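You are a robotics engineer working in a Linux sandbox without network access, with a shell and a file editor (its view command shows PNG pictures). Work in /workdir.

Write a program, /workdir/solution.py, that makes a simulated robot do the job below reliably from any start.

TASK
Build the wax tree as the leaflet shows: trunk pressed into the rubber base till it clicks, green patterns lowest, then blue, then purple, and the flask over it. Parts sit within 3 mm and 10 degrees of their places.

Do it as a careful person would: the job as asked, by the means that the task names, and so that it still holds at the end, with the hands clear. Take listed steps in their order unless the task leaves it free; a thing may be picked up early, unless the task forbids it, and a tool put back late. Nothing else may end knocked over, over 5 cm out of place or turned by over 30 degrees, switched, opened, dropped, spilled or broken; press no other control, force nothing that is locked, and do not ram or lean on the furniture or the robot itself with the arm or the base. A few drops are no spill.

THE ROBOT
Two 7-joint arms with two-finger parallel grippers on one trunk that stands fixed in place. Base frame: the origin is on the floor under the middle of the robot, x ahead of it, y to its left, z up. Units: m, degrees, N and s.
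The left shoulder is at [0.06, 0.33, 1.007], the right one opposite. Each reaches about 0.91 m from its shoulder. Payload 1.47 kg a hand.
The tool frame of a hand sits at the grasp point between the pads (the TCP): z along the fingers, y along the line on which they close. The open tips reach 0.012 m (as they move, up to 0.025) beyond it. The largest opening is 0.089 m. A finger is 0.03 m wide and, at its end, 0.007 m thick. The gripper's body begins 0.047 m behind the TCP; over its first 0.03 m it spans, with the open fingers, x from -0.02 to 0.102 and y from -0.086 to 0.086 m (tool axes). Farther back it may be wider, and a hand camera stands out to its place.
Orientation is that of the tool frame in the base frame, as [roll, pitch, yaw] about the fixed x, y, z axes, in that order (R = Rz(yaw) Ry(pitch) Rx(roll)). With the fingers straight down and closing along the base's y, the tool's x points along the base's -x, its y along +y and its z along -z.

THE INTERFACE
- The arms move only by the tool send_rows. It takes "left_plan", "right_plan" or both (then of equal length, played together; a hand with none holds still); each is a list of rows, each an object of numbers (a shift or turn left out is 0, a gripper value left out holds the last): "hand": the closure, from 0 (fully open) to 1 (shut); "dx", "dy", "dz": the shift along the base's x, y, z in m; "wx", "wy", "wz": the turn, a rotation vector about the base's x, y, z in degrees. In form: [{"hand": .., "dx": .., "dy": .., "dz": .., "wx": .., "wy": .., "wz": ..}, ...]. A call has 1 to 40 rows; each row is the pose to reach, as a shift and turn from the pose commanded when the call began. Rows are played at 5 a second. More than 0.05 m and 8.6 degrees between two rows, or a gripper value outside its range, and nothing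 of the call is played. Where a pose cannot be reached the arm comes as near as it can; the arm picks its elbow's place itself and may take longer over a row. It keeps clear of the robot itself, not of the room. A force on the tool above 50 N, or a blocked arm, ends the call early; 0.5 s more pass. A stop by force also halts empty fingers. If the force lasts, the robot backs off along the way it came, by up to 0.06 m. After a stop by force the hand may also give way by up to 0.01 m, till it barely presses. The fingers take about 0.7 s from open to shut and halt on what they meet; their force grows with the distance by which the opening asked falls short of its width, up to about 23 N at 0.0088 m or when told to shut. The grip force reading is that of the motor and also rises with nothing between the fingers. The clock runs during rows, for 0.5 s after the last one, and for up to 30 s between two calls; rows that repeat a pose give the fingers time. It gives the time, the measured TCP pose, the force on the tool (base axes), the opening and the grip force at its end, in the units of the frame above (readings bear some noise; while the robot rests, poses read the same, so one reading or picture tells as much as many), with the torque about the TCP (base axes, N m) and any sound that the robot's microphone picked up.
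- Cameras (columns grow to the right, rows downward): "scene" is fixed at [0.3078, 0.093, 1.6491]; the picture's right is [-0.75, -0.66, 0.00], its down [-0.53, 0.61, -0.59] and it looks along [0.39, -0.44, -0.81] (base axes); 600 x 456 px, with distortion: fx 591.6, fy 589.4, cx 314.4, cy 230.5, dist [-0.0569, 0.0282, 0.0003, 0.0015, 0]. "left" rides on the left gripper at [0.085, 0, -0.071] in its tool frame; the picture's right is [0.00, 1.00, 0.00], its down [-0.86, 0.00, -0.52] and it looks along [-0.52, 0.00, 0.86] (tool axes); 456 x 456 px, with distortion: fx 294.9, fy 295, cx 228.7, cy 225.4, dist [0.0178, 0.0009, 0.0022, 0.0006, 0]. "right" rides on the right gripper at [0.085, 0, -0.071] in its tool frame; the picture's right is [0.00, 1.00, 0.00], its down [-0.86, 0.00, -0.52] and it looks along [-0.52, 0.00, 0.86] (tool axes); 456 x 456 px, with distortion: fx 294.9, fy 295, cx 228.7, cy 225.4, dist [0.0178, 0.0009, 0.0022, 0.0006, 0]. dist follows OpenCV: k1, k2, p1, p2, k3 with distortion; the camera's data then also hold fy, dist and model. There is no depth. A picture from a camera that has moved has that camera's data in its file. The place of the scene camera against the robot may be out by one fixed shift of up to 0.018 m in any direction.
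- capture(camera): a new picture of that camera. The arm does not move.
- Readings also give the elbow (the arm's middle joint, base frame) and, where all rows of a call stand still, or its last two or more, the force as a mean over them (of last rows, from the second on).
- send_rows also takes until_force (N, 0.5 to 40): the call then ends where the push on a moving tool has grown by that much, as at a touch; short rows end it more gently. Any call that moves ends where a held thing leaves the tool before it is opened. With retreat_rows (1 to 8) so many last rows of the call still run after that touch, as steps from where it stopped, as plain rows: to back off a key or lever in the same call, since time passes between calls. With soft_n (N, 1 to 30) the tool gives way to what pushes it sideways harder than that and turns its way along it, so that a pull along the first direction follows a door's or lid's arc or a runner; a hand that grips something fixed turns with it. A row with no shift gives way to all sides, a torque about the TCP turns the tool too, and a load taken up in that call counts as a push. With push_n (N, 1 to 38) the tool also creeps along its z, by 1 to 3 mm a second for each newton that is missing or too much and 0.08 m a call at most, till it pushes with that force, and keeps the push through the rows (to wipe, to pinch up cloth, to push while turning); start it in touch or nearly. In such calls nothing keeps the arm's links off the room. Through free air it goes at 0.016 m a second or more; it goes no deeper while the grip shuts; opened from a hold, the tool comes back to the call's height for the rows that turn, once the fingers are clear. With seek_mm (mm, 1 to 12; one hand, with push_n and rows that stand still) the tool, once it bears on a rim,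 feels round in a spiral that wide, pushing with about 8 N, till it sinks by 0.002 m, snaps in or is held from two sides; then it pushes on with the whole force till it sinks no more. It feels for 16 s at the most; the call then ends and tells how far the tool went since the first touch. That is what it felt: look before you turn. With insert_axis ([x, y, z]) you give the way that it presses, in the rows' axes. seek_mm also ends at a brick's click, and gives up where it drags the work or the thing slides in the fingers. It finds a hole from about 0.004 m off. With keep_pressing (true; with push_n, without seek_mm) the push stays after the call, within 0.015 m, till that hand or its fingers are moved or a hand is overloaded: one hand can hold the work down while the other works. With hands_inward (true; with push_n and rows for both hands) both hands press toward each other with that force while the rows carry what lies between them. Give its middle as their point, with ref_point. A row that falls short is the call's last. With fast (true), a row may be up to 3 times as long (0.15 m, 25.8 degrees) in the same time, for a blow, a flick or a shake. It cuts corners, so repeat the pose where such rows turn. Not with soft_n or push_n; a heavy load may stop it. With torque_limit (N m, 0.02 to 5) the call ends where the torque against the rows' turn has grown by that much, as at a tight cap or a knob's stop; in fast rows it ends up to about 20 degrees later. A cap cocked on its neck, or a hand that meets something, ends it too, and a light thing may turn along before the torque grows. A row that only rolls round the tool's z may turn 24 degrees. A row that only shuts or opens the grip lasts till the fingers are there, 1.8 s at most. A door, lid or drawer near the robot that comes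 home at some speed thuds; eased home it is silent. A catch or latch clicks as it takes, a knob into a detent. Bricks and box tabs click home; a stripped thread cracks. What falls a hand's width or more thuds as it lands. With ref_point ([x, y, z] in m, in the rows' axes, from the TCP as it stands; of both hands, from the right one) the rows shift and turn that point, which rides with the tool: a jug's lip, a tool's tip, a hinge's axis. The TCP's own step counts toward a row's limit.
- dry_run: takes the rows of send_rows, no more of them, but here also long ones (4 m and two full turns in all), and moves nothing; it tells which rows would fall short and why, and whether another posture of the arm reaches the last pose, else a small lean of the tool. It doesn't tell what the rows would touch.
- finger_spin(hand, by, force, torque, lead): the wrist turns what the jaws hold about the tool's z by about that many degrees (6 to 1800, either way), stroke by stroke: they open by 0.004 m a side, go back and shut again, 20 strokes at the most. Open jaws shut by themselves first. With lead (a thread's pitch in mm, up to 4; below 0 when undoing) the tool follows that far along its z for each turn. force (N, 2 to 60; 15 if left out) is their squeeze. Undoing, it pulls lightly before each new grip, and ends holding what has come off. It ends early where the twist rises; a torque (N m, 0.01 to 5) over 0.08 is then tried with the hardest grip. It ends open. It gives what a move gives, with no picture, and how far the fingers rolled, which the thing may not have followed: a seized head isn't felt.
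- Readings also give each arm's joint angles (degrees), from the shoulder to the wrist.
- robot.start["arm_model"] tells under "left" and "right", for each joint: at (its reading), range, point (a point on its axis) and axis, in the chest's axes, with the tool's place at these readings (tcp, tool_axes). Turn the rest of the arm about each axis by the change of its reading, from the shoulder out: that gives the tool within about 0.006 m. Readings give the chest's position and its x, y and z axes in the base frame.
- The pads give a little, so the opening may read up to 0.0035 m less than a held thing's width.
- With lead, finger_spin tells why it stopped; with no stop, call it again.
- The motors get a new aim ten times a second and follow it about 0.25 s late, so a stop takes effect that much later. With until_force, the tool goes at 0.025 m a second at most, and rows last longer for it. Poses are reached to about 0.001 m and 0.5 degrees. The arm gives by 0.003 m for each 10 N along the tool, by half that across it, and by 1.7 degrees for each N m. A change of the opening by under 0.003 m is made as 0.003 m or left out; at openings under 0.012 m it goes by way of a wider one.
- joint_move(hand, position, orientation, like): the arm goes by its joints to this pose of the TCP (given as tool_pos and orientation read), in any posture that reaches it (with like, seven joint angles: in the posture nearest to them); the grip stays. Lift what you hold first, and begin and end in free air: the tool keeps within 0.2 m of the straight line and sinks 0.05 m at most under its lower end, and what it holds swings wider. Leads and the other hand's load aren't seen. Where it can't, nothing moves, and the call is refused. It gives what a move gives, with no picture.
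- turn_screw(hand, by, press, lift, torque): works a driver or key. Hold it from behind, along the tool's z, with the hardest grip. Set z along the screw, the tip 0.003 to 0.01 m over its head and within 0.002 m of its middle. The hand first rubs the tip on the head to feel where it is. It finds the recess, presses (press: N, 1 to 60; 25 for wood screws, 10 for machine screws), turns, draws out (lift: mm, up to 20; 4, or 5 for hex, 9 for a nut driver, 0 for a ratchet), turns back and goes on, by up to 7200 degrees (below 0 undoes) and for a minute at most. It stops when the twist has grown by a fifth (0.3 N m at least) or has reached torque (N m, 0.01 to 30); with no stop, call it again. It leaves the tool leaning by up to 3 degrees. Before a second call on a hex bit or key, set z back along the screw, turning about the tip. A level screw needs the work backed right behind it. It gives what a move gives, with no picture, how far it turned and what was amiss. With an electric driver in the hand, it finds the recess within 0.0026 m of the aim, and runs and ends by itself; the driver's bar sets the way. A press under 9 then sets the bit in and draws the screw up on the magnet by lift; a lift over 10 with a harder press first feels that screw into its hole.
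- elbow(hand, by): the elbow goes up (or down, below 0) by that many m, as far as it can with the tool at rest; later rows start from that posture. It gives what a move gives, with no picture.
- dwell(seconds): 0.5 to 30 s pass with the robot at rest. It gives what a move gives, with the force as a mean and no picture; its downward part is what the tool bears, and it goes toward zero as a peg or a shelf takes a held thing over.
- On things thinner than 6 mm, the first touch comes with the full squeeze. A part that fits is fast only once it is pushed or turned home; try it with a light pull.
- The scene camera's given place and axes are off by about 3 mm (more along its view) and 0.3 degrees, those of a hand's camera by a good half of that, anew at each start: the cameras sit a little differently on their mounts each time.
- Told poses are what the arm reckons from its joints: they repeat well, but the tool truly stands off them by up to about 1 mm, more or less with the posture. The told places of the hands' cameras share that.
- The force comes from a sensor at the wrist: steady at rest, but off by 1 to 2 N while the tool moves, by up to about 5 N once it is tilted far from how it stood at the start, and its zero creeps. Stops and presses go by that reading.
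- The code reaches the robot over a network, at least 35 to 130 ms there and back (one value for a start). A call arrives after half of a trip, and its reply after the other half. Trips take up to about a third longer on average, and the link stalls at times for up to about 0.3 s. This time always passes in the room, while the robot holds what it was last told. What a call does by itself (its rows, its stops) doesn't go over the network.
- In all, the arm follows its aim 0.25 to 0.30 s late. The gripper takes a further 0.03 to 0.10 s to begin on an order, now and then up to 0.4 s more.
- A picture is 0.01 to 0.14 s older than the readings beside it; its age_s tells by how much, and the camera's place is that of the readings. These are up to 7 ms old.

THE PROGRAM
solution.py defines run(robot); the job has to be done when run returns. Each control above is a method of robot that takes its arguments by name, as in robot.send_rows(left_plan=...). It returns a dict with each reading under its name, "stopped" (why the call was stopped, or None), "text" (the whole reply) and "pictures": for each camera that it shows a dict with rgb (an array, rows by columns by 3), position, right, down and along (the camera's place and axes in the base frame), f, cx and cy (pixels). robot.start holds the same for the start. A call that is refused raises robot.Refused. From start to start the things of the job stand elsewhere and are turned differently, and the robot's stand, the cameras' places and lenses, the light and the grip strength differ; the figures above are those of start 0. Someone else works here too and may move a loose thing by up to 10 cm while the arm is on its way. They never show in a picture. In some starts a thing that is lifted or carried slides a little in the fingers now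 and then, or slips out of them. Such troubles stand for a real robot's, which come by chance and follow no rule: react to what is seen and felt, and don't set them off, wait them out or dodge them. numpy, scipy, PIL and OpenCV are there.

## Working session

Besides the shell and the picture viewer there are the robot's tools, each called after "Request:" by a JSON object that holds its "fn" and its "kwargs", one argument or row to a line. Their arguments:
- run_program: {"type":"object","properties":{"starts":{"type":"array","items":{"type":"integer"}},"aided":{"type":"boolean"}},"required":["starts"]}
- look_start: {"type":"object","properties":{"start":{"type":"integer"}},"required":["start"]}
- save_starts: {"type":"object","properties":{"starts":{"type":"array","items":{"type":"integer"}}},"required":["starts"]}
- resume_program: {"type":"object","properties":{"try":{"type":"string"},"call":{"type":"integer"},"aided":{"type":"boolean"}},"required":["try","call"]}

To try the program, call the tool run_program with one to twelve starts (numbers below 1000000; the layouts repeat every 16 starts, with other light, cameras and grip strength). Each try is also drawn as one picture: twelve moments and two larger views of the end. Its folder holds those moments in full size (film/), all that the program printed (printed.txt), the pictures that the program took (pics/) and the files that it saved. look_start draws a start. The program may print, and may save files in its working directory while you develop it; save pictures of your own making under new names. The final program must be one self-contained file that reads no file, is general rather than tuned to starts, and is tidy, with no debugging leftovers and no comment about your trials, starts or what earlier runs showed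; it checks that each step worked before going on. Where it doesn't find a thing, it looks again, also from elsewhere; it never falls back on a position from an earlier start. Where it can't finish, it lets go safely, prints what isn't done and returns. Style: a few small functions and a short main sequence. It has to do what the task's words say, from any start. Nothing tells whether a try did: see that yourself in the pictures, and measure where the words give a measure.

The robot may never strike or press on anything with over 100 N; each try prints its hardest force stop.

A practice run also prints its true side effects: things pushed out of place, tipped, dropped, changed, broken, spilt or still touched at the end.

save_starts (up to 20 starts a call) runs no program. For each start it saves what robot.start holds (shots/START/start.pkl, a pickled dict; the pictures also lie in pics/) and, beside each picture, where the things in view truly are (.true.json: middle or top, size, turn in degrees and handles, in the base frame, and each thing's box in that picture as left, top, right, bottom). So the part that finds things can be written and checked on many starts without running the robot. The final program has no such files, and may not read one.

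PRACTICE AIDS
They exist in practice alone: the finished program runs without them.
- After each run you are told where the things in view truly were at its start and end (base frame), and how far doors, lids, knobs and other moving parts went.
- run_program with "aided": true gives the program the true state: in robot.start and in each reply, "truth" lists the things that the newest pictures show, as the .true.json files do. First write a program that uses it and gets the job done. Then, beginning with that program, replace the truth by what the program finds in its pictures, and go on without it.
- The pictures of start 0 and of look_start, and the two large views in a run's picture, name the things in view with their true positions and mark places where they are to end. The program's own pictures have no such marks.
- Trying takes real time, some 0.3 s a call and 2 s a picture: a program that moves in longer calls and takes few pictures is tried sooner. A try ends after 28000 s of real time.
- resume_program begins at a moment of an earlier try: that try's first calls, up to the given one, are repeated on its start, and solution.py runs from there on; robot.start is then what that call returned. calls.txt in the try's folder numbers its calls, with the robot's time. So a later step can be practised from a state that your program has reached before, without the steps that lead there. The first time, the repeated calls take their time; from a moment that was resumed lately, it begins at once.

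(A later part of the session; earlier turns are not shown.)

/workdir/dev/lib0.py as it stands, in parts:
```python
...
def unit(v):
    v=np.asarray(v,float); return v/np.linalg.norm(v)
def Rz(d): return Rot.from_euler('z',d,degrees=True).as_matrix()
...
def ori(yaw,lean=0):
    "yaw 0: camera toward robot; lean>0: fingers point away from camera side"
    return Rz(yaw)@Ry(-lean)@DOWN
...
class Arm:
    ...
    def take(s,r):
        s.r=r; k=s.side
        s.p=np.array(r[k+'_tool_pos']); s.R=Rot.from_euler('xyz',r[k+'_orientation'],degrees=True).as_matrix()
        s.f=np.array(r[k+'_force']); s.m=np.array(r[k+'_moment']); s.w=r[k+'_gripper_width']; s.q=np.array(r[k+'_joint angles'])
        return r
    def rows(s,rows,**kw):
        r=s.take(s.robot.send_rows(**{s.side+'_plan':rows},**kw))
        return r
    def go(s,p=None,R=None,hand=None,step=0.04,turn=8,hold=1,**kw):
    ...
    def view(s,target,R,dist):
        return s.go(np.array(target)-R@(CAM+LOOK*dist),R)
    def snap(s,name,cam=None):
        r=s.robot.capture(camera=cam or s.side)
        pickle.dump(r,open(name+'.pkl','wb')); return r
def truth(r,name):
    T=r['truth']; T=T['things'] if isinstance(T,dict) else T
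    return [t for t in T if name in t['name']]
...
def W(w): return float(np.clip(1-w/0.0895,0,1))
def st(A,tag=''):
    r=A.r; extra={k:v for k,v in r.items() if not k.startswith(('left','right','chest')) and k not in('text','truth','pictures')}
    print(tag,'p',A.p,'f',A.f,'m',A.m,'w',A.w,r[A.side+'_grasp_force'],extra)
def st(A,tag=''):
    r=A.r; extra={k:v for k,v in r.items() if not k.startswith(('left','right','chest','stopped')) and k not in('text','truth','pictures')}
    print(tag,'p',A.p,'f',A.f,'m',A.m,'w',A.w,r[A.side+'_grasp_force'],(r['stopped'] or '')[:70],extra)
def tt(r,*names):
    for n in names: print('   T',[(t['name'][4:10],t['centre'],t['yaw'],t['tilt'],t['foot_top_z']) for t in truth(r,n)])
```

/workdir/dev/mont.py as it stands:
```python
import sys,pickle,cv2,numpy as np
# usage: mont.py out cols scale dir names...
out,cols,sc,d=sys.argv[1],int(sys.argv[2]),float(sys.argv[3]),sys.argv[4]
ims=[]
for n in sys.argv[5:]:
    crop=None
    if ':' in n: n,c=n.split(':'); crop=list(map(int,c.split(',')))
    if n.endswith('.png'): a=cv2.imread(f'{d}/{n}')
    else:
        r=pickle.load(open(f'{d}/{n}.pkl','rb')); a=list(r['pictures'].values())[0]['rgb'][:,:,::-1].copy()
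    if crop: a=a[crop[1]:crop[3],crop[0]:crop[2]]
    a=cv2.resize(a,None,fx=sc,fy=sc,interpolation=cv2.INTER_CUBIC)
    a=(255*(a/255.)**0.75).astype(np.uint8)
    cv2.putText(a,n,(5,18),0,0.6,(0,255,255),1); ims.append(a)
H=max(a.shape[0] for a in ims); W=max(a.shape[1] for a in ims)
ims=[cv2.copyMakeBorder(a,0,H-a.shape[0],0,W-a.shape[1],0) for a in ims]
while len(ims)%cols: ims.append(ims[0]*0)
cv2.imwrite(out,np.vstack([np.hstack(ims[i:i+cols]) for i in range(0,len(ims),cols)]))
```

Request:
{"fn": "resume_program", "kwargs": {
  "try": "004_start0",
  "call": 121
}}

```text
start 0: the program ran to its end; ended at 223 s after 55 calls; force stops 1, the hardest at 53 N; side effects: tr band3 is still touched; picture: runs/005_start0/film.png
truly, at the start (base frame, m): rubber sprue base middle [0.668, -0.398, 0.752], turned -84.0 degrees; wax band pattern middle [0.593, -0.167, 0.763], turned -57.0 degrees; wax band pattern middle [0.616, -0.202, 0.763], turned -57.0 degrees; wax band pattern middle [0.639, -0.238, 0.763], turned -57.0 degrees; wax band pattern middle [0.661, -0.273, 0.763], turned -57.0 degrees; wax signet pattern middle [0.632, -0.142, 0.764], turned -57.0 degrees; wax signet pattern middle [0.655, -0.177, 0.764], turned -57.0 degrees; wax signet pattern middle [0.677, -0.213, 0.764], turned -57.0 degrees; wax signet pattern middle [0.7, -0.248, 0.764], turned -57.0 degrees; wax bezel pattern middle [0.671, -0.117, 0.766], turned -57.0 degrees; wax bezel pattern middle [0.694, -0.153, 0.766], turned -57.0 degrees; wax bezel pattern middle [0.716, -0.188, 0.766], turned -57.0 degrees; wax bezel pattern middle [0.739, -0.223, 0.766], turned -57.0 degrees; casting flask middle [0.838, -0.587, 0.805], turned -115.0 degrees; wax sprue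 trunk middle [0.643, -0.614, 0.801], turned -89.0 degrees; trunk holder middle [0.643, -0.614, 0.75], turned -89.0 degrees
truly, at the end (base frame, m): rubber sprue base middle [0.669, -0.399, 0.752], turned -20.0 degrees; wax band pattern middle [0.593, -0.167, 0.763], turned -58.0 degrees; wax band pattern middle [0.615, -0.203, 0.763], turned -58.0 degrees; wax band pattern middle [0.638, -0.238, 0.763], turned -58.0 degrees; wax band pattern middle [0.655, -0.369, 0.802], turned -64.0 degrees; wax signet pattern middle [0.632, -0.143, 0.764], turned -58.0 degrees; wax signet pattern middle [0.655, -0.178, 0.765], turned -58.0 degrees; wax signet pattern middle [0.677, -0.213, 0.764], turned -58.0 degrees; wax signet pattern middle [0.699, -0.249, 0.764], turned -58.0 degrees; wax bezel pattern middle [0.671, -0.119, 0.766], turned -58.0 degrees; wax bezel pattern middle [0.694, -0.153, 0.766], turned -58.0 degrees; wax bezel pattern middle [0.716, -0.189, 0.766], turned -59.0 degrees; wax bezel pattern middle [0.738, -0.224, 0.766], turned -59.0 degrees; casting flask middle [0.838, -0.587, 0.805], turned -115.0 degrees; wax sprue trunk middle [0.669, -0.399, 0.806], turned -20.0 degrees; pattern block middle [0.665, -0.196, 0.748], turned -58.0 degrees
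d [ 0.06 -0.31  0.65] [-0.02  0.   -0.28]
hold [ 0.12 -0.27  0.72] [-0.02  0.   -0.28]
hold [ 0.12 -0.27  0.72] [-0.02  0.   -0.28]
dwell [ 0.06 -0.31  0.65] [-0.02  0.   -0.28] [-1.9 -0.3  2.7]
dwell [ 0.06 -0.31  0.65] [-0.02  0.   -0.28] [-1.9 -0.2  2.7]
dwell [ 0.06 -0.31  0.65] [-0.02  0.   -0.28] [-1.8 -0.3  2.8]
ax 1 0.2 [ 0.12 -0.27  0.72] [-0.02  0.   -0.28]
ax 1 0.4 [ 0.12 -0.27  0.72] [-0.02  0.   -0.28]
ax 1 0.6 [ 0.06 -0.31  0.65] [-0.02  0.   -0.28]
ax 1 0.8 [0.13 0.71 1.  ] [-0.02  0.   -0.28]
ax 1 1 [0.06 0.66 0.94] [-0.02  0.   -0.28]
ax 1 0.8 [0.06 0.66 0.94] [-0.02  0.   -0.28]
ax 1 0.6 [0.06 0.66 0.94] [-0.02  0.   -0.28]
ax 1 0.4 [ 0.05 -0.27  0.79] [-0.02  0.   -0.28]
ax 1 0.2 [ 0.08 -0.14  0.82] [-0.02  0.   -0.28]
ax 1 0 [ 0.08 -0.14  0.82] [-0.02  0.   -0.28]
ax 0 0.2 [ 0.02 -0.18  0.76] [-0.02  0.   -0.28]
ax 0 0.4 [ 0.08 -0.14  0.82] [-0.02  0.   -0.28]
ax 0 0.6 [ 0.02 -0.18  0.76] [-0.02  0.   -0.28]
ax 0 0.8 [ 0.02 -0.18  0.76] [-0.02  0.   -0.28]
ax 0 1 [ 1.49 -0.61  0.67] [-0.02  0.   -0.28]
ax 0 0.8 [ 1.29 -0.69  0.61] [-0.02  0.   -0.28]
ax 0 0.6 [-0.23 -0.39  0.37] [-0.02  0.   -0.28]
ax 0 0.4 [-0.16 -0.35  0.43] [-0.02  0.   -0.28]
ax 0 0.2 [-0.16 -0.35  0.43] [-0.02  0.   -0.28]
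ax 0 0 [-0.16 -0.35  0.43] [-0.02  0.   -0.28]
ax 2 0.2 [-0.16 -0.35  0.43] [-0.02  0.   -0.28]
ax 2 0.4 [-0.16 -0.35  0.43] [-0.02  0.   -0.28]
ax 2 0.6 [-0.16 -0.35  0.43] [-0.02  0.   -0.28]
ax 2 0.8 [-0.16 -0.35  0.43] [-0.02  0.   -0.28]
ax 2 1 [ 0.67 -0.43  1.69] [-0.02  0.   -0.28]
ax 2 0.8 [ 0.54 -0.52  1.56] [-0.02  0.   -0.28]
ax 2 0.6 [ 0.54 -0.52  1.56] [-0.02  0.   -0.28]
ax 2 0.4 [-0.   -0.13  0.59] [-0.02  0.   -0.28]
ax 2 0.2 [ 0.06 -0.09  0.66] [-0.02  0.   -0.28]
ax 2 0 [ 0.06 -0.09  0.66] [-0.02  0.   -0.28]
back [ -0.66  -0.46 -11.8 ] [-0.02  0.   -0.28]
fwd [ 0.64 -0.1   0.39] [-0.02  0.   -0.28]
back [ -0.07  -0.12 -11.36] [-0.02  0.   -0.28]
fwd [-0.04 -0.75  0.42] [-0.02  0.   -0.28]
back [  0.1   -0.48 -11.61] [-0.02  0.   -0.28]
fwd [-0.19 -0.52  0.26] [-0.02  0.   -0.28]
back [  0.39  -0.26 -11.89] [-0.02  0.   -0.28]
fwd [ 0.62 -0.19  0.79] [-0.02  0.   -0.28]
back [ -0.05  -0.44 -11.33] [-0.02  0.   -0.28]
fwd [0.51 0.09 0.4 ] [-0.02  0.   -0.28]
back [  0.2   -0.23 -10.94] [-0.02  0.   -0.28]
fwd [ 0.05 -0.13  0.22] [-0.02  0.   -0.28]
back [ -0.03  -0.3  -11.6 ] [-0.02  0.   -0.28]
fwd [ 0.32 -0.72  0.5 ] [-0.02  0.   -0.28]
back [  0.32  -0.44 -11.39] [-0.02  0.   -0.28]
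fwd [-0.03 -0.98  0.71] [-0.02  0.   -0.28]
```

```bash
cd /workdir; cat runs/005_start0/printed.txt | head -30
```

```text
start [-0.05 -0.18  0.83] [-0.02  0.   -0.28]
hold [ 0.06 -0.31  0.65] [-0.02  0.   -0.28]
hold [ 0.06 -0.31  0.65] [-0.02  0.   -0.28]
hold [ 0.06 -0.31  0.65] [-0.02  0.   -0.28]
hold [ 0.12 -0.27  0.72] [-0.02  0.   -0.28]
hold [ 0.12 -0.27  0.72] [-0.02  0.   -0.28]
dwell [ 0.06 -0.31  0.65] [-0.02  0.   -0.28] [-1.9 -0.3  2.7]
dwell [ 0.06 -0.31  0.65] [-0.02  0.   -0.28] [-1.9 -0.2  2.7]
dwell [ 0.06 -0.31  0.65] [-0.02  0.   -0.28] [-1.8 -0.3  2.8]
ax 1 0.2 [ 0.12 -0.27  0.72] [-0.02  0.   -0.28]
ax 1 0.4 [ 0.12 -0.27  0.72] [-0.02  0.   -0.28]
ax 1 0.6 [ 0.06 -0.31  0.65] [-0.02  0.   -0.28]
ax 1 0.8 [0.13 0.71 1.  ] [-0.02  0.   -0.28]
ax 1 1 [0.06 0.66 0.94] [-0.02  0.   -0.28]
ax 1 0.8 [0.06 0.66 0.94] [-0.02  0.   -0.28]
ax 1 0.6 [0.06 0.66 0.94] [-0.02  0.   -0.28]
ax 1 0.4 [ 0.05 -0.27  0.79] [-0.02  0.   -0.28]
ax 1 0.2 [ 0.08 -0.14  0.82] [-0.02  0.   -0.28]
ax 1 0 [ 0.08 -0.14  0.82] [-0.02  0.   -0.28]
ax 0 0.2 [ 0.02 -0.18  0.76] [-0.02  0.   -0.28]
ax 0 0.4 [ 0.08 -0.14  0.82] [-0.02  0.   -0.28]
ax 0 0.6 [ 0.02 -0.18  0.76] [-0.02  0.   -0.28]
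ax 0 0.8 [ 0.02 -0.18  0.76] [-0.02  0.   -0.28]
ax 0 1 [ 1.49 -0.61  0.67] [-0.02  0.   -0.28]
ax 0 0.8 [ 1.29 -0.69  0.61] [-0.02  0.   -0.28]
ax 0 0.6 [-0.23 -0.39  0.37] [-0.02  0.   -0.28]
ax 0 0.4 [-0.16 -0.35  0.43] [-0.02  0.   -0.28]
ax 0 0.2 [-0.16 -0.35  0.43] [-0.02  0.   -0.28]
ax 0 0 [-0.16 -0.35  0.43] [-0.02  0.   -0.28]
ax 2 0.2 [-0.16 -0.35  0.43] [-0.02  0.   -0.28]
```

```bash
cd /workdir/dev; cat >> lib0.py <<'E'
def push(A,d,step=.001,**kw):
    d=np.array(d,float); n=int(np.ceil(np.linalg.norm(d)/step)); c=A.cp.copy()
    r=A.rows([dict(zip(['dx','dy','dz'],map(float,d*(i+1)/n))) for i in range(n)],**kw)
    A.cp=c+unit(d)*((A.p-c)@unit(d)) if r['stopped'] else c+d
    return r
E
cat > t5.py <<'E'
def run(robot):
    A=Arm(robot,'right'); R=ori(-65,45); tip=.0425
    M=np.array([0.669,-0.399,0.86-.095+.02085])-Rz(-65)@[.01485,0,0]; p0=M-R[:,2]*tip
    A.cp=p0-R[:,2]*.004; A.cR=R
    def rel(): return (R.T@(A.p-p0)*1000).round(2)
    k=0
    for x,y in [(0,-1.3),(0,-1.3),(0,-.8),(0,-.4),(0,0),(0,-1.8),(0,-2.2),(0,-2.6),(.5,-1.3),(1,-1.3),(1.5,-1.3),(-.5,-1.3),(-1,-1.3),(-1.5,-1.3)]:
        A.go(p0+R@[x/1000,y/1000,-.003],R,hold=0); a=rel(); f0=A.f; A.snap(f'a{k}')
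        r=push(A,R[:,2]*.016,until_force=3); b=rel(); f=R.T@(A.f-f0)
        print((x,y),a,b,f.round(1),bool(r['stopped']),r.get('heard')); r=A.snap(f'b{k}'); k+=1
        print('    ',[(t['centre'],t['yaw'],t['tilt']) for t in truth(r,'sprue')+truth(r,'band')[-1:]])
        A.go(A.cp-R[:,2]*((A.cp-p0)@R[:,2]+.003),R,step=.002,hold=0)
E
cat lib0.py t5.py > ../solution.py
```

```text
(no output)
```

Request:
{"fn": "resume_program", "kwargs": {
  "try": "004_start0",
  "call": 121,
  "aided": true
}}

```text
start 0: the program ran to its end; ended at 209 s after 70 calls; force stops 0; side effects: tr band3 is still touched; picture: runs/006_start0/film.png
truly, at the start (base frame, m): rubber sprue base middle [0.668, -0.398, 0.752], turned -84.0 degrees; wax band pattern middle [0.593, -0.167, 0.763], turned -57.0 degrees; wax band pattern middle [0.616, -0.202, 0.763], turned -57.0 degrees; wax band pattern middle [0.639, -0.238, 0.763], turned -57.0 degrees; wax band pattern middle [0.661, -0.273, 0.763], turned -57.0 degrees; wax signet pattern middle [0.632, -0.142, 0.764], turned -57.0 degrees; wax signet pattern middle [0.655, -0.177, 0.764], turned -57.0 degrees; wax signet pattern middle [0.677, -0.213, 0.764], turned -57.0 degrees; wax signet pattern middle [0.7, -0.248, 0.764], turned -57.0 degrees; wax bezel pattern middle [0.671, -0.117, 0.766], turned -57.0 degrees; wax bezel pattern middle [0.694, -0.153, 0.766], turned -57.0 degrees; wax bezel pattern middle [0.716, -0.188, 0.766], turned -57.0 degrees; wax bezel pattern middle [0.739, -0.223, 0.766], turned -57.0 degrees; casting flask middle [0.838, -0.587, 0.805], turned -115.0 degrees; wax sprue trunk middle [0.643, -0.614, 0.801], turned -89.0 degrees; trunk holder middle [0.643, -0.614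, 0.75], turned -89.0 degrees
truly, at the end (base frame, m): rubber sprue base middle [0.668, -0.398, 0.752], turned -20.0 degrees; wax band pattern middle [0.593, -0.167, 0.763], turned -58.0 degrees; wax band pattern middle [0.615, -0.203, 0.763], turned -58.0 degrees; wax band pattern middle [0.638, -0.238, 0.763], turned -58.0 degrees; wax band pattern middle [0.655, -0.37, 0.798], turned -65.0 degrees; wax signet pattern middle [0.632, -0.143, 0.764], turned -58.0 degrees; wax signet pattern middle [0.655, -0.178, 0.765], turned -58.0 degrees; wax signet pattern middle [0.677, -0.213, 0.764], turned -58.0 degrees; wax signet pattern middle [0.699, -0.249, 0.764], turned -58.0 degrees; wax bezel pattern middle [0.671, -0.119, 0.766], turned -58.0 degrees; wax bezel pattern middle [0.694, -0.153, 0.766], turned -58.0 degrees; wax bezel pattern middle [0.716, -0.189, 0.766], turned -59.0 degrees; wax bezel pattern middle [0.738, -0.224, 0.766], turned -59.0 degrees; casting flask middle [0.838, -0.587, 0.805], turned -115.0 degrees; wax sprue trunk middle [0.668, -0.398, 0.806], turned -20.0 degrees; pattern block middle [0.665, -0.196, 0.748], turned -58.0 degrees
0, -1.3) [-0.36 -0.5  -2.9 ] [ 0.05 -0.49  1.05] [ 0.1 -0.2 -0. ] True None
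     [([0.669, -0.399, 0.752], -20.0, 0), ([0.669, -0.399, 0.806], -20.0, 0), ([0.657, -0.373, 0.797], -65.0, 45)]
(0, -0.8) [-0.47 -0.37 -2.73] [-0.01 -0.27  1.12] [-0.  -0.4 -0.6] True None
     [([0.669, -0.399, 0.752], -20.0, 0), ([0.669, -0.399, 0.806], -20.0, 0), ([0.657, -0.373, 0.797], -65.0, 45)]
(0, -0.4) [-1.14  0.13 -2.55] [-0.53  0.56  0.46] [-0.2  0.1 -0.6] True None
     [([0.669, -0.399, 0.752], -20.0, 0), ([0.669, -0.399, 0.806], -20.0, 0), ([0.656, -0.373, 0.797], -65.0, 45)]
(0, 0) [-0.35  1.42 -2.47] [-0.26  1.13  0.6 ] [ 0.  -0.2 -0.5] True None
     [([0.669, -0.399, 0.752], -20.0, 0), ([0.669, -0.399, 0.806], -20.0, 0), ([0.655, -0.374, 0.797], -65.0, 45)]
(0, -1.8) [-0.96 -1.24 -3.22] [-0.18 -1.24  0.68] [-0.5 -0.3 -0.9] True None
     [([0.669, -0.399, 0.752], -20.0, 0), ([0.669, -0.399, 0.806], -20.0, 0), ([0.657, -0.373, 0.797], -65.0, 45)]
(0, -2.2) [-0.19 -1.49 -2.73] [-0.52 -1.06  0.9 ] [-0.3  0.2 -0.1] True None
     [([0.669, -0.399, 0.752], -20.0, 0), ([0.669, -0.399, 0.806], -20.0, 0), ([0.657, -0.372, 0.797], -65.0, 45)]
(0, -2.6) [-0.76 -1.35 -2.73] [-0.4  -2.18  0.74] [-0.   0.5 -0. ] True None
     [([0.669, -0.399, 0.752], -20.0, 0), ([0.669, -0.399, 0.806], -20.0, 0), ([0.658, -0.372, 0.797], -65.0, 45)]
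(0.5, -1.3) [-0.71 -0.81 -2.83] [ 0.46 -0.51  1.59] [-0.  -0.2 -0.3] True None
     [([0.669, -0.399, 0.752], -20.0, 0), ([0.669, -0.399, 0.806], -20.0, 0), ([0.657, -0.374, 0.797], -65.0, 45)]
(1, -1.3) [-0.12 -0.86 -3.23] [ 1.19 -0.56 10.1 ] [ 0.9 -0.8 -0.7] True None
     [([0.669, -0.399, 0.752], -20.0, 0), ([0.669, -0.399, 0.806], -20.0, 0), ([0.66, -0.38, 0.791], -65.0, 45)]
(1.5, -1.3) [ 1.23 -0.51 -3.86] [ 1.35 -0.68  9.55] [-0.2  0.2 -0.8] True None
     [([0.668, -0.398, 0.752], -20.0, 0), ([0.668, -0.398, 0.806], -20.0, 0), ([0.66, -0.379, 0.792], -65.0, 45)]
(-0.5, -1.3) [-0.3   0.22 -3.13] [-0.24 -0.31  0.9 ] [-0.2  0.1 -0.2] True None
     [([0.668, -0.398, 0.752], -20.0, 0), ([0.668, -0.398, 0.806], -20.0, 0), ([0.657, -0.373, 0.797], -65.0, 45)]
(-1, -1.3) [-0.88 -0.53 -3.14] [-1.27 -0.19  0.29] [ 0.1 -0.3 -0.5] True None
     [([0.668, -0.398, 0.752], -20.0, 0), ([0.668, -0.398, 0.806], -20.0, 0), ([0.656, -0.372, 0.797], -65.0, 45)]
(-1.5, -1.3) [-1.3  -0.57 -2.85] [-1.7  -0.26  0.15] [-0.1 -0.1 -0.4] True None
     [([0.668, -0.398, 0.752], -20.0, 0), ([0.668, -0.398, 0.806], -20.0, 0), ([0.656, -0.372, 0.796], -65.0, 45)]
```

```bash
cd /workdir; cat runs/006_start0/printed.txt | head -12; python3 dev/mont.py v/m.png 7 3 runs/006_start0 $(for i in 0 1 2 3 4 5 6 7 8 9 10 11 12 13; do echo b$i:190,200,270,330; done)
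```

```text
(0, -1.3) [-0.23 -0.46 -2.91] [ 0.17 -0.37  1.31] [ 0.5 -0.6 -0.2] True None
     [([0.669, -0.399, 0.752], -20.0, 0), ([0.669, -0.399, 0.806], -20.0, 0), ([0.657, -0.374, 0.797], -65.0, 45)]
(0, -1.3) [-0.36 -0.5  -2.9 ] [ 0.05 -0.49  1.05] [ 0.1 -0.2 -0. ] True None
     [([0.669, -0.399, 0.752], -20.0, 0), ([0.669, -0.399, 0.806], -20.0, 0), ([0.657, -0.373, 0.797], -65.0, 45)]
(0, -0.8) [-0.47 -0.37 -2.73] [-0.01 -0.27  1.12] [-0.  -0.4 -0.6] True None
     [([0.669, -0.399, 0.752], -20.0, 0), ([0.669, -0.399, 0.806], -20.0, 0), ([0.657, -0.373, 0.797], -65.0, 45)]
(0, -0.4) [-1.14  0.13 -2.55] [-0.53  0.56  0.46] [-0.2  0.1 -0.6] True None
     [([0.669, -0.399, 0.752], -20.0, 0), ([0.669, -0.399, 0.806], -20.0, 0), ([0.656, -0.373, 0.797], -65.0, 45)]
(0, 0) [-0.35  1.42 -2.47] [-0.26  1.13  0.6 ] [ 0.  -0.2 -0.5] True None
     [([0.669, -0.399, 0.752], -20.0, 0), ([0.669, -0.399, 0.806], -20.0, 0), ([0.655, -0.374, 0.797], -65.0, 45)]
(0, -1.8) [-0.96 -1.24 -3.22] [-0.18 -1.24  0.68] [-0.5 -0.3 -0.9] True None
     [([0.669, -0.399, 0.752], -20.0, 0), ([0.669, -0.399, 0.806], -20.0, 0), ([0.657, -0.373, 0.797], -65.0, 45)]
```

View /workdir/v/m.png

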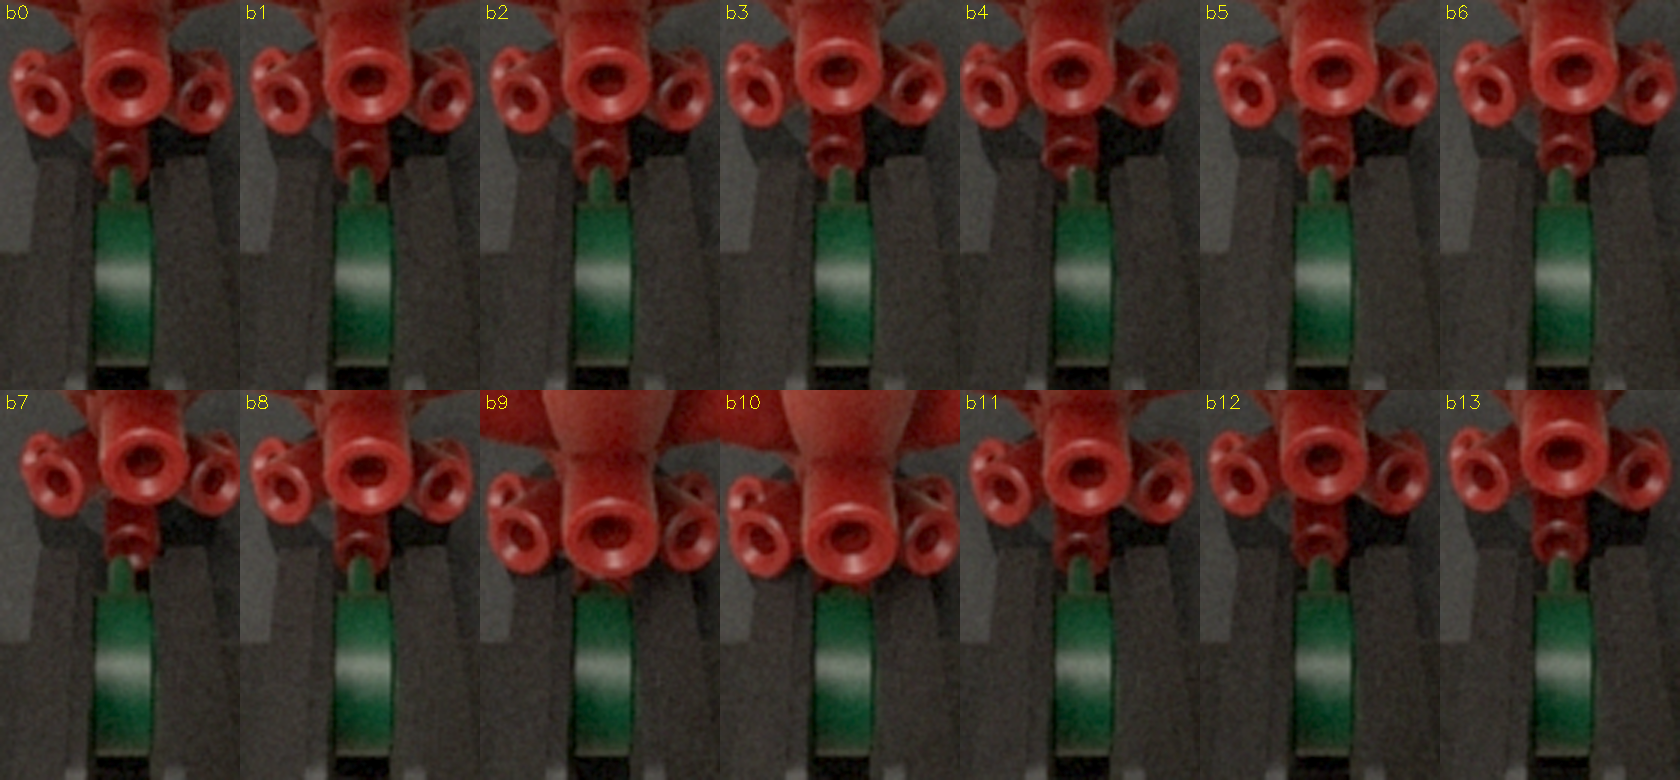

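```bash
cd /workdir/dev; sed -n '165,172p' ../runs/006_start0/calls.txt; cat > t6.py <<'E'
def run(robot):
    A=Arm(robot,'right'); L=Arm(robot,'left'); Z=np.array([0,0,1.]); R=ori(-65,45)
    A.go(hand=W(.014),hold=3); st(A,'open'); tt(A.snap('r0'),'band')
    A.go(A.cp-R[:,2]*.03,step=.005); tt(A.snap('r1'),'band'); A.take(robot.dwell(seconds=20)); tt(A.snap('r2'),'band')
    for n,P in [('s',[0.699,-0.249,0.7695]),('b',[0.738,-0.224,0.7695])]:
        R=ori(-58,0); P=np.array(P)-R[:,0]*.003
        A.go(P+Z*0.12,R,hand=W(.025)); A.go(P+Z*0.06); A.snap(n+'0'); A.go(P+Z*0.021,step=.01); A.snap(n+'1')
        A.go(hand=1,hold=3); st(A,'grip'); A.go(P+Z*0.045,step=.005); st(A,'lift'); tt(A.snap(n+'2'),'signet','bezel')
        A.go(P+Z*.1); A.go([0.53,-0.13,1.0],ori(20,0)); L.snap(n+'L'); A.go([.6,-.3,.88],ori(-65,45)); A.snap(n+'3')
        A.go(P+Z*.1,R); A.go(P+Z*.035); push(A,-Z*.016,until_force=3); st(A,'back'); A.go(hand=W(.025),hold=3); A.go(P+Z*.12)
    b=np.array([.668,-.398,0]); R=ori(-100,0)
    A.go(b+Z*.93,R); A.go(b+Z*.872,step=.01); A.go(hand=1,hold=3); st(A,'grip'); A.go(b+Z*.877,step=.002,hold=3); st(A,'lift'); tt(A.snap('t0'),'sprue','band')
    A.go(b+Z*.877+[-.07,0,0],ori(-10,0)); A.go(R=ori(80,0));  st(A,'turn'); tt(A.snap('t1'),'sprue','band')
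    push(A,-Z*.01,until_force=3); st(A,'down'); A.go(hand=W(.03),hold=3); A.go(A.cp+Z*.06); tt(A.snap('t2'),'sprue','band')
    for i,y in enumerate([-.2,-.4,-.6]):
        A.go([.6,y,1.12],ori(0,20),hand=0,hold=2); A.snap(f'sv{i}'); print(A.q)
    F=np.array([.838,-.587,.87]); yaw=-22; R=ori(yaw,45)
    A.view(F,R,.24); A.snap('f0'); A.view(F,ori(yaw,60),.2); A.snap('f1')
    G=F+Rz(yaw)@[0,.0492,-.018]-R[:,2]*.014
    A.go(G-R[:,2]*.07,R,hand=W(.03)); A.snap('f2'); A.go(G,step=.01); st(A,'at'); A.snap('f3'); print(A.q); A.go(hand=1,hold=3); st(A,'grip'); tt(A.snap('f4'),'flask')
    A.go(G+Z*.02,step=.004,hold=3); st(A,'lift'); tt(A.snap('f5'),'flask')
    A.go(G+Z*.15+[-.06,0,0],step=.02,hold=3); st(A,'lift'); tt(A.snap('f6'),'flask')
    d=np.r_[b[:2]+[-.07,0]-F[:2],0]
    A.go(G+Z*.15+d,step=.02,hold=3); st(A,'over'); tt(A.snap('f7'),'flask'); L.snap('fL')
    push(A,-Z*.12,step=.005,until_force=4); st(A,'low'); tt(A.snap('f8'),'flask','sprue')
    push(A,-Z*.03,step=.002,until_force=4); st(A,'low'); tt(A.snap('f9'),'flask','sprue')
E
cat lib0.py t6.py > ../solution.py
```

```text
165 182.3 s capture
166 183.5 s send_rows
167 184.4 s send_rows
168 184.4 s capture
169 188.3 s send_rows
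170 188.4 s capture
171 190.4 s send_rows
172 191.2 s send_rows
```

Request:
{"fn": "resume_program", "kwargs": {
  "try": "006_start0",
  "call": 169,
  "aided": true
}}

```text
start 0: the program ran to its end; ended at 317 s after 81 calls; force stops 0; side effects: none; picture: runs/007_start0/film.png
truly, at the start (base frame, m): rubber sprue base middle [0.668, -0.398, 0.752], turned -84.0 degrees; wax band pattern middle [0.593, -0.167, 0.763], turned -57.0 degrees; wax band pattern middle [0.616, -0.202, 0.763], turned -57.0 degrees; wax band pattern middle [0.639, -0.238, 0.763], turned -57.0 degrees; wax band pattern middle [0.661, -0.273, 0.763], turned -57.0 degrees; wax signet pattern middle [0.632, -0.142, 0.764], turned -57.0 degrees; wax signet pattern middle [0.655, -0.177, 0.764], turned -57.0 degrees; wax signet pattern middle [0.677, -0.213, 0.764], turned -57.0 degrees; wax signet pattern middle [0.7, -0.248, 0.764], turned -57.0 degrees; wax bezel pattern middle [0.671, -0.117, 0.766], turned -57.0 degrees; wax bezel pattern middle [0.694, -0.153, 0.766], turned -57.0 degrees; wax bezel pattern middle [0.716, -0.188, 0.766], turned -57.0 degrees; wax bezel pattern middle [0.739, -0.223, 0.766], turned -57.0 degrees; casting flask middle [0.838, -0.587, 0.805], turned -115.0 degrees; wax sprue trunk middle [0.643, -0.614, 0.801], turned -89.0 degrees; trunk holder middle [0.643, -0.614, 0.75], turned -89.0 degrees
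truly, at the end (base frame, m): rubber sprue base middle [0.597, -0.395, 0.752], turned 160.0 degrees; wax band pattern middle [0.593, -0.167, 0.763], turned -58.0 degrees; wax band pattern middle [0.615, -0.203, 0.763], turned -58.0 degrees; wax band pattern middle [0.639, -0.238, 0.763], turned -58.0 degrees; wax band pattern middle [0.606, -0.414, 0.791], turned 114.0 degrees; wax signet pattern middle [0.632, -0.143, 0.764], turned -58.0 degrees; wax signet pattern middle [0.655, -0.178, 0.765], turned -58.0 degrees; wax signet pattern middle [0.678, -0.213, 0.764], turned -58.0 degrees; wax signet pattern middle [0.744, -0.296, 0.744], turned 68.0 degrees; wax bezel pattern middle [0.671, -0.118, 0.766], turned -58.0 degrees; wax bezel pattern middle [0.694, -0.153, 0.766], turned -58.0 degrees; wax bezel pattern middle [0.717, -0.188, 0.766], turned -58.0 degrees; wax bezel pattern middle [0.737, -0.225, 0.766], turned -57.0 degrees; casting flask middle [0.854, -0.587, 0.805], turned -116.0 degrees; wax sprue trunk middle [0.597, -0.395, 0.806], turned 160.0 degrees; pattern block middle [0.666, -0.196, 0.748], turned -58.0 degrees
2], 160.0, 0, [0.74, 0.765]), ('sprue ', [0.597, -0.395, 0.806], 160.0, 0, [0.752, 0.86])]
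   T [('band p', [0.593, -0.167, 0.763], -58.0, 0, [0.746, 0.78]), ('band p', [0.615, -0.203, 0.763], -58.0, 0, [0.746, 0.78]), ('band p', [0.639, -0.238, 0.763], -58.0, 5, [0.746, 0.781]), ('band p', [0.606, -0.414, 0.791], 114.0, 50, [0.772, 0.81])]
[-75.9   5.   94.6  98.4 -12.3  63.2  21.5]
[-96.8  23.8 103.4 100.4 -26.7  66.1  10.3]
[-89.2  34.9  84.7  82.7 -31.9  73.2  -8.2]
stopped: None short [ 0.0013 -0.0019  0.0116]
at p [ 0.8486 -0.5396  0.8735] f [-1.6 -0.8 13. ] m [ 0.03  0.24 -0.01] w 0.0343 1.2  {'clock': 297.9, 'stops so far': '1, the hardest at 53 N'}
[-36.4  60.4  34.3  66.6 -73.5  23.8  52.6]
grip p [ 0.8481 -0.5391  0.8732] f [-2.7 -0.9 13. ] m [0.04 0.22 0.09] w 0.0312 14.4  {'clock': 299.6, 'stops so far': '1, the hardest at 53 N'}
   T [('ing fl', [0.853, -0.588, 0.809], -122.0, 5, [0.738, 0.879])]
stopped: None short [-0.0008  0.001  -0.0089]
lift p [ 0.8465 -0.5367  0.873 ] f [-1.  -0.7  5.4] m [0.05 0.06 0.09] w 0.0312 14.4  {'clock': 301.5, 'stops so far': '1, the hardest at 53 N'}
   T [('ing fl', [0.853, -0.587, 0.81], -122.0, 6, [0.738, 0.881])]
stopped: stopped in row 3 (right hand): the held thing left the tool; the commanded pose is now the measured one short [ 0.0436  0.002  -0.1062]
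lift p [ 0.8309 -0.5357  0.9057] f [-1.8  0.3  2.5] m [0.06 0.06 0.06] w 0.0312 13.5 stopped in row 3 (right hand): the held thing left the tool; the comma {'clock': 302.8, 'stops so far': '1, the hardest at 53 N'}
   T [('ing fl', [0.854, -0.587, 0.805], -116.0, 0, [0.74, 0.87])]
over p [ 0.6072 -0.349   1.0127] f [-2.   0.2  2.3] m [0.07 0.02 0.09] w 0.0312 14.1  {'clock': 307.3, 'stops so far': '1, the hardest at 53 N'}
   T [('ing fl', [0.854, -0.587, 0.805], -116.0, 0, [0.74, 0.87])]
low p [ 0.6068 -0.3482  0.8919] f [-1.9  0.5  2.6] m [0.05 0.07 0.05] w 0.0312 14.0  {'clock': 313.0, 'stops so far': '1, the hardest at 53 N'}
   T [('ing fl', [0.854, -0.587, 0.805], -116.0, 0, [0.74, 0.87])]
   T [('er spr', [0.597, -0.395, 0.752], 160.0, 0, [0.74, 0.765]), ('sprue ', [0.597, -0.395, 0.806], 160.0, 0, [0.752, 0.86])]
low p [ 0.6074 -0.349   0.862 ] f [-2.2  0.8  2.5] m [0.01 0.02 0.04] w 0.0312 14.3  {'clock': 316.7, 'stops so far': '1, the hardest at 53 N'}
   T [('ing fl', [0.854, -0.587, 0.805], -116.0, 0, [0.74, 0.87])]
   T [('er spr', [0.597, -0.395, 0.752], 160.0, 0, [0.74, 0.765]), ('sprue ', [0.597, -0.395, 0.806], 160.0, 0, [0.752, 0.86])]
```

```bash
cd /workdir; sed "s/('band p', \[0.593[^)]*), //; s/('band p', \[0.615[^)]*), //; s/('band p', \[0.638[^)]*), //" runs/007_start0/printed.txt | cut -c1-250; python3 dev/mont.py v/m.png 4 1 runs/007_start0 sv0 sv1 sv2 f0 f1 f2 f4 f6 f7 f8 f9 fL;  python3 dev/mont.py v/m2.png 5 3 runs/007_start0 r1:170,170,290,340 s1:170,170,290,340 s2:170,170,290,340 s3:170,170,290,340 sL:170,100,290,270 t2:170,170,290,340 b1:170,170,290,340 b2:170,170,290,340 b3:170,170,290,340 bL:170,100,290,270
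```

```text
open p [ 0.6537 -0.3653  0.8091] f [-2.  -0.3  2.8] m [ 0.3  -0.1   0.22] w 0.0136 0.0  {'clock': 189.9, 'stops so far': '1, the hardest at 53 N'}
   T [('band p', [0.66, -0.38, 0.791], -66.0, 50, [0.772, 0.81])]
   T [('band p', [0.66, -0.38, 0.791], -66.0, 50, [0.772, 0.81])]
   T [('band p', [0.66, -0.38, 0.791], -66.0, 50, [0.772, 0.81])]
grip p [ 0.6969 -0.2461  0.7899] f [ 0.1 -0.1  0.7] m [ 0.01  0.   -0.01] w 0.0103 22.9  {'clock': 219.7, 'stops so far': '1, the hardest at 53 N'}
lift p [ 0.6966 -0.2461  0.8141] f [-0.1 -0.3 -0.2] m [ 0.04 -0.02  0.01] w 0.0103 22.9  {'clock': 221.6, 'stops so far': '1, the hardest at 53 N'}
   T [('signet', [0.632, -0.143, 0.764], -58.0, 0, [0.746, 0.783]), ('signet', [0.654, -0.178, 0.765], -58.0, 3, [0.746, 0.783]), ('signet', [0.677, -0.213, 0.764], -58.0, 5, [0.745, 0.784]), ('signet', [0.698, -0.249, 0.789], -58.0, 2, [0.77, 0.808]
   T [('bezel ', [0.671, -0.119, 0.766], -58.0, 0, [0.746, 0.786]), ('bezel ', [0.694, -0.153, 0.766], -58.0, 6, [0.745, 0.786]), ('bezel ', [0.716, -0.189, 0.766], -59.0, 6, [0.745, 0.786]), ('bezel ', [0.738, -0.225, 0.766], -59.0, 6, [0.745, 0.786
back p [ 0.6966 -0.2459  0.8018] f [ 0.1 -0.4  0.8] m [ 0.05 -0.02  0.01] w 0.0099 22.7 stopped in row 6 (right hand): the force on the tool changed by as muc {'clock': 234.1, 'stops so far': '1, the hardest at 53 N'}
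grip p [ 0.7356 -0.2211  0.7901] f [-0.6 -0.2  0.5] m [-0.02  0.01  0.  ] w 0.0097 23.0  {'clock': 243.4, 'stops so far': '1, the hardest at 53 N'}
lift p [ 0.736  -0.2217  0.814 ] f [-0.4 -0.3  0. ] m [ 0.03 -0.07  0.01] w 0.0097 23.0  {'clock': 245.2, 'stops so far': '1, the hardest at 53 N'}
   T [('signet', [0.632, -0.143, 0.764], -58.0, 0, [0.746, 0.783]), ('signet', [0.655, -0.178, 0.765], -58.0, 3, [0.746, 0.783]), ('signet', [0.677, -0.213, 0.764], -58.0, 5, [0.745, 0.784]), ('signet', [0.744, -0.296, 0.744], 68.0, 86, [0.738, 0.751
   T [('bezel ', [0.671, -0.119, 0.766], -58.0, 0, [0.746, 0.786]), ('bezel ', [0.694, -0.153, 0.766], -58.0, 6, [0.745, 0.786]), ('bezel ', [0.716, -0.188, 0.766], -58.0, 6, [0.745, 0.786]), ('bezel ', [0.738, -0.225, 0.79], -58.0, 2, [0.77, 0.81])]
back p [ 0.7361 -0.2215  0.7993] f [-0.3  0.1  0.4] m [-0.02 -0.05  0.  ] w 0.0097 23.3 stopped in row 8 (right hand): the force on the tool changed by as muc {'clock': 258.4, 'stops so far': '1, the hardest at 53 N'}
grip p [ 0.6674 -0.3978  0.8719] f [ 0.9 -0.1  0.4] m [-0.03  0.02  0.02] w 0.0121 23.5  {'clock': 268.8, 'stops so far': '1, the hardest at 53 N'}
lift p [ 0.6679 -0.3979  0.8763] f [-0.2 -0.3 -1.6] m [ 0.04 -0.03  0.  ] w 0.0121 22.6  {'clock': 270.6, 'stops so far': '1, the hardest at 53 N'}
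   T [('er spr', [0.669, -0.399, 0.758], -20.0, 1, [0.744, 0.771]), ('sprue ', [0.668, -0.399, 0.811], -20.0, 1, [0.757, 0.865])]
   T [('band p', [0.639, -0.238, 0.763], -58.0, 5, [0.746, 0.781]), ('band p', [0.659, -0.38, 0.796], -66.0, 50, [0.777, 0.815])]
turn p [ 0.5979 -0.3976  0.8768] f [-0.1  0.3 -1.7] m [-0.06 -0.03  0.02] w 0.0121 22.8  {'clock': 277.2, 'stops so far': '1, the hardest at 53 N'}
   T [('er spr', [0.597, -0.395, 0.758], 160.0, 1, [0.745, 0.771]), ('sprue ', [0.598, -0.395, 0.812], 160.0, 1, [0.758, 0.866])]
   T [('band p', [0.639, -0.238, 0.763], -58.0, 5, [0.746, 0.781]), ('band p', [0.607, -0.414, 0.797], 114.0, 50, [0.777, 0.816])]
down p [ 0.5976 -0.3971  0.8715] f [-0.5  0.2 -1.5] m [-0.03 -0.08  0.01] w 0.0121 22.9 stopped in row 9 (right hand): the force on the tool changed by as muc {'clock': 279.7, 'stops so far': '1, the hardest at 53 N'}
   T [('er spr', [0.597, -0.395, 0.752], 160.0, 0, [0.74, 0.765]), ('sprue ', [0.597, -0.395, 0.806], 160.0, 0, [0.752, 0.86])]
   T [('band p', [0.639, -0.238, 0.763], -58.0, 5, [0.746, 0.781]), ('band p', [0.606, -0.414, 0.791], 114.0, 50, [0.772, 0.81])]
[-75.9   5.   94.6  98.4 -12.3  63.2  21.5]
[-96.8  23.8 103.4 100.4 -26.7  66.1  10.3]
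[-89.2  34.9  84.7  82.7 -31.9  73.2  -8.2]
stopped: None short [ 0.0013 -0.0019  0.0116]
at p [ 0.8486 -0.5396  0.8735] f [-1.6 -0.8 13. ] m [ 0.03  0.24 -0.01] w 0.0343 1.2  {'clock': 297.9, 'stops so far': '1, the hardest at 53 N'}
[-36.4  60.4  34.3  66.6 -73.5  23.8  52.6]
grip p [ 0.8481 -0.5391  0.8732] f [-2.7 -0.9 13. ] m [0.04 0.22 0.09] w 0.0312 14.4  {'clock': 299.6, 'stops so far': '1, the hardest at 53 N'}
   T [('ing fl', [0.853, -0.588, 0.809], -122.0, 5, [0.738, 0.879])]
stopped: None short [-0.0008  0.001  -0.0089]
lift p [ 0.8465 -0.5367  0.873 ] f [-1.  -0.7  5.4] m [0.05 0.06 0.09] w 0.0312 14.4  {'clock': 301.5, 'stops so far': '1, the hardest at 53 N'}
   T [('ing fl', [0.853, -0.587, 0.81], -122.0, 6, [0.738, 0.881])]
stopped: stopped in row 3 (right hand): the held thing left the tool; the commanded pose is now the measured one short [ 0.0436  0.002  -0.1062]
lift p [ 0.8309 -0.5357  0.9057] f [-1.8  0.3  2.5] m [0.06 0.06 0.06] w 0.0312 13.5 stopped in row 3 (right hand): the held thing left the tool; the comma {'clock': 302.8, 'stops so far': '1, the hardest at 53 N'}
   T [('ing fl', [0.854, -0.587, 0.805], -116.0, 0, [0.74, 0.87])]
over p [ 0.6072 -0.349   1.0127] f [-2.   0.2  2.3] m [0.07 0.02 0.09] w 0.0312 14.1  {'clock': 307.3, 'stops so far': '1, the hardest at 53 N'}
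   T [('ing fl', [0.854, -0.587, 0.805], -116.0, 0, [0.74, 0.87])]
low p [ 0.6068 -0.3482  0.8919] f [-1.9  0.5  2.6] m [0.05 0.07 0.05] w 0.0312 14.0  {'clock': 313.0, 'stops so far': '1, the hardest at 53 N'}
   T [('ing fl', [0.854, -0.587, 0.805], -116.0, 0, [0.74, 0.87])]
   T [('er spr', [0.597, -0.395, 0.752], 160.0, 0, [0.74, 0.765]), ('sprue ', [0.597, -0.395, 0.806], 160.0, 0, [0.752, 0.86])]
low p [ 0.6074 -0.349   0.862 ] f [-2.2  0.8  2.5] m [0.01 0.02 0.04] w 0.0312 14.3  {'clock': 316.7, 'stops so far': '1, the hardest at 53 N'}
   T [('ing fl', [0.854, -0.587, 0.805], -116.0, 0, [0.74, 0.87])]
   T [('er spr', [0.597, -0.395, 0.752], 160.0, 0, [0.74, 0.765]), ('sprue ', [0.597, -0.395, 0.806], 160.0, 0, [0.752, 0.86])]
```

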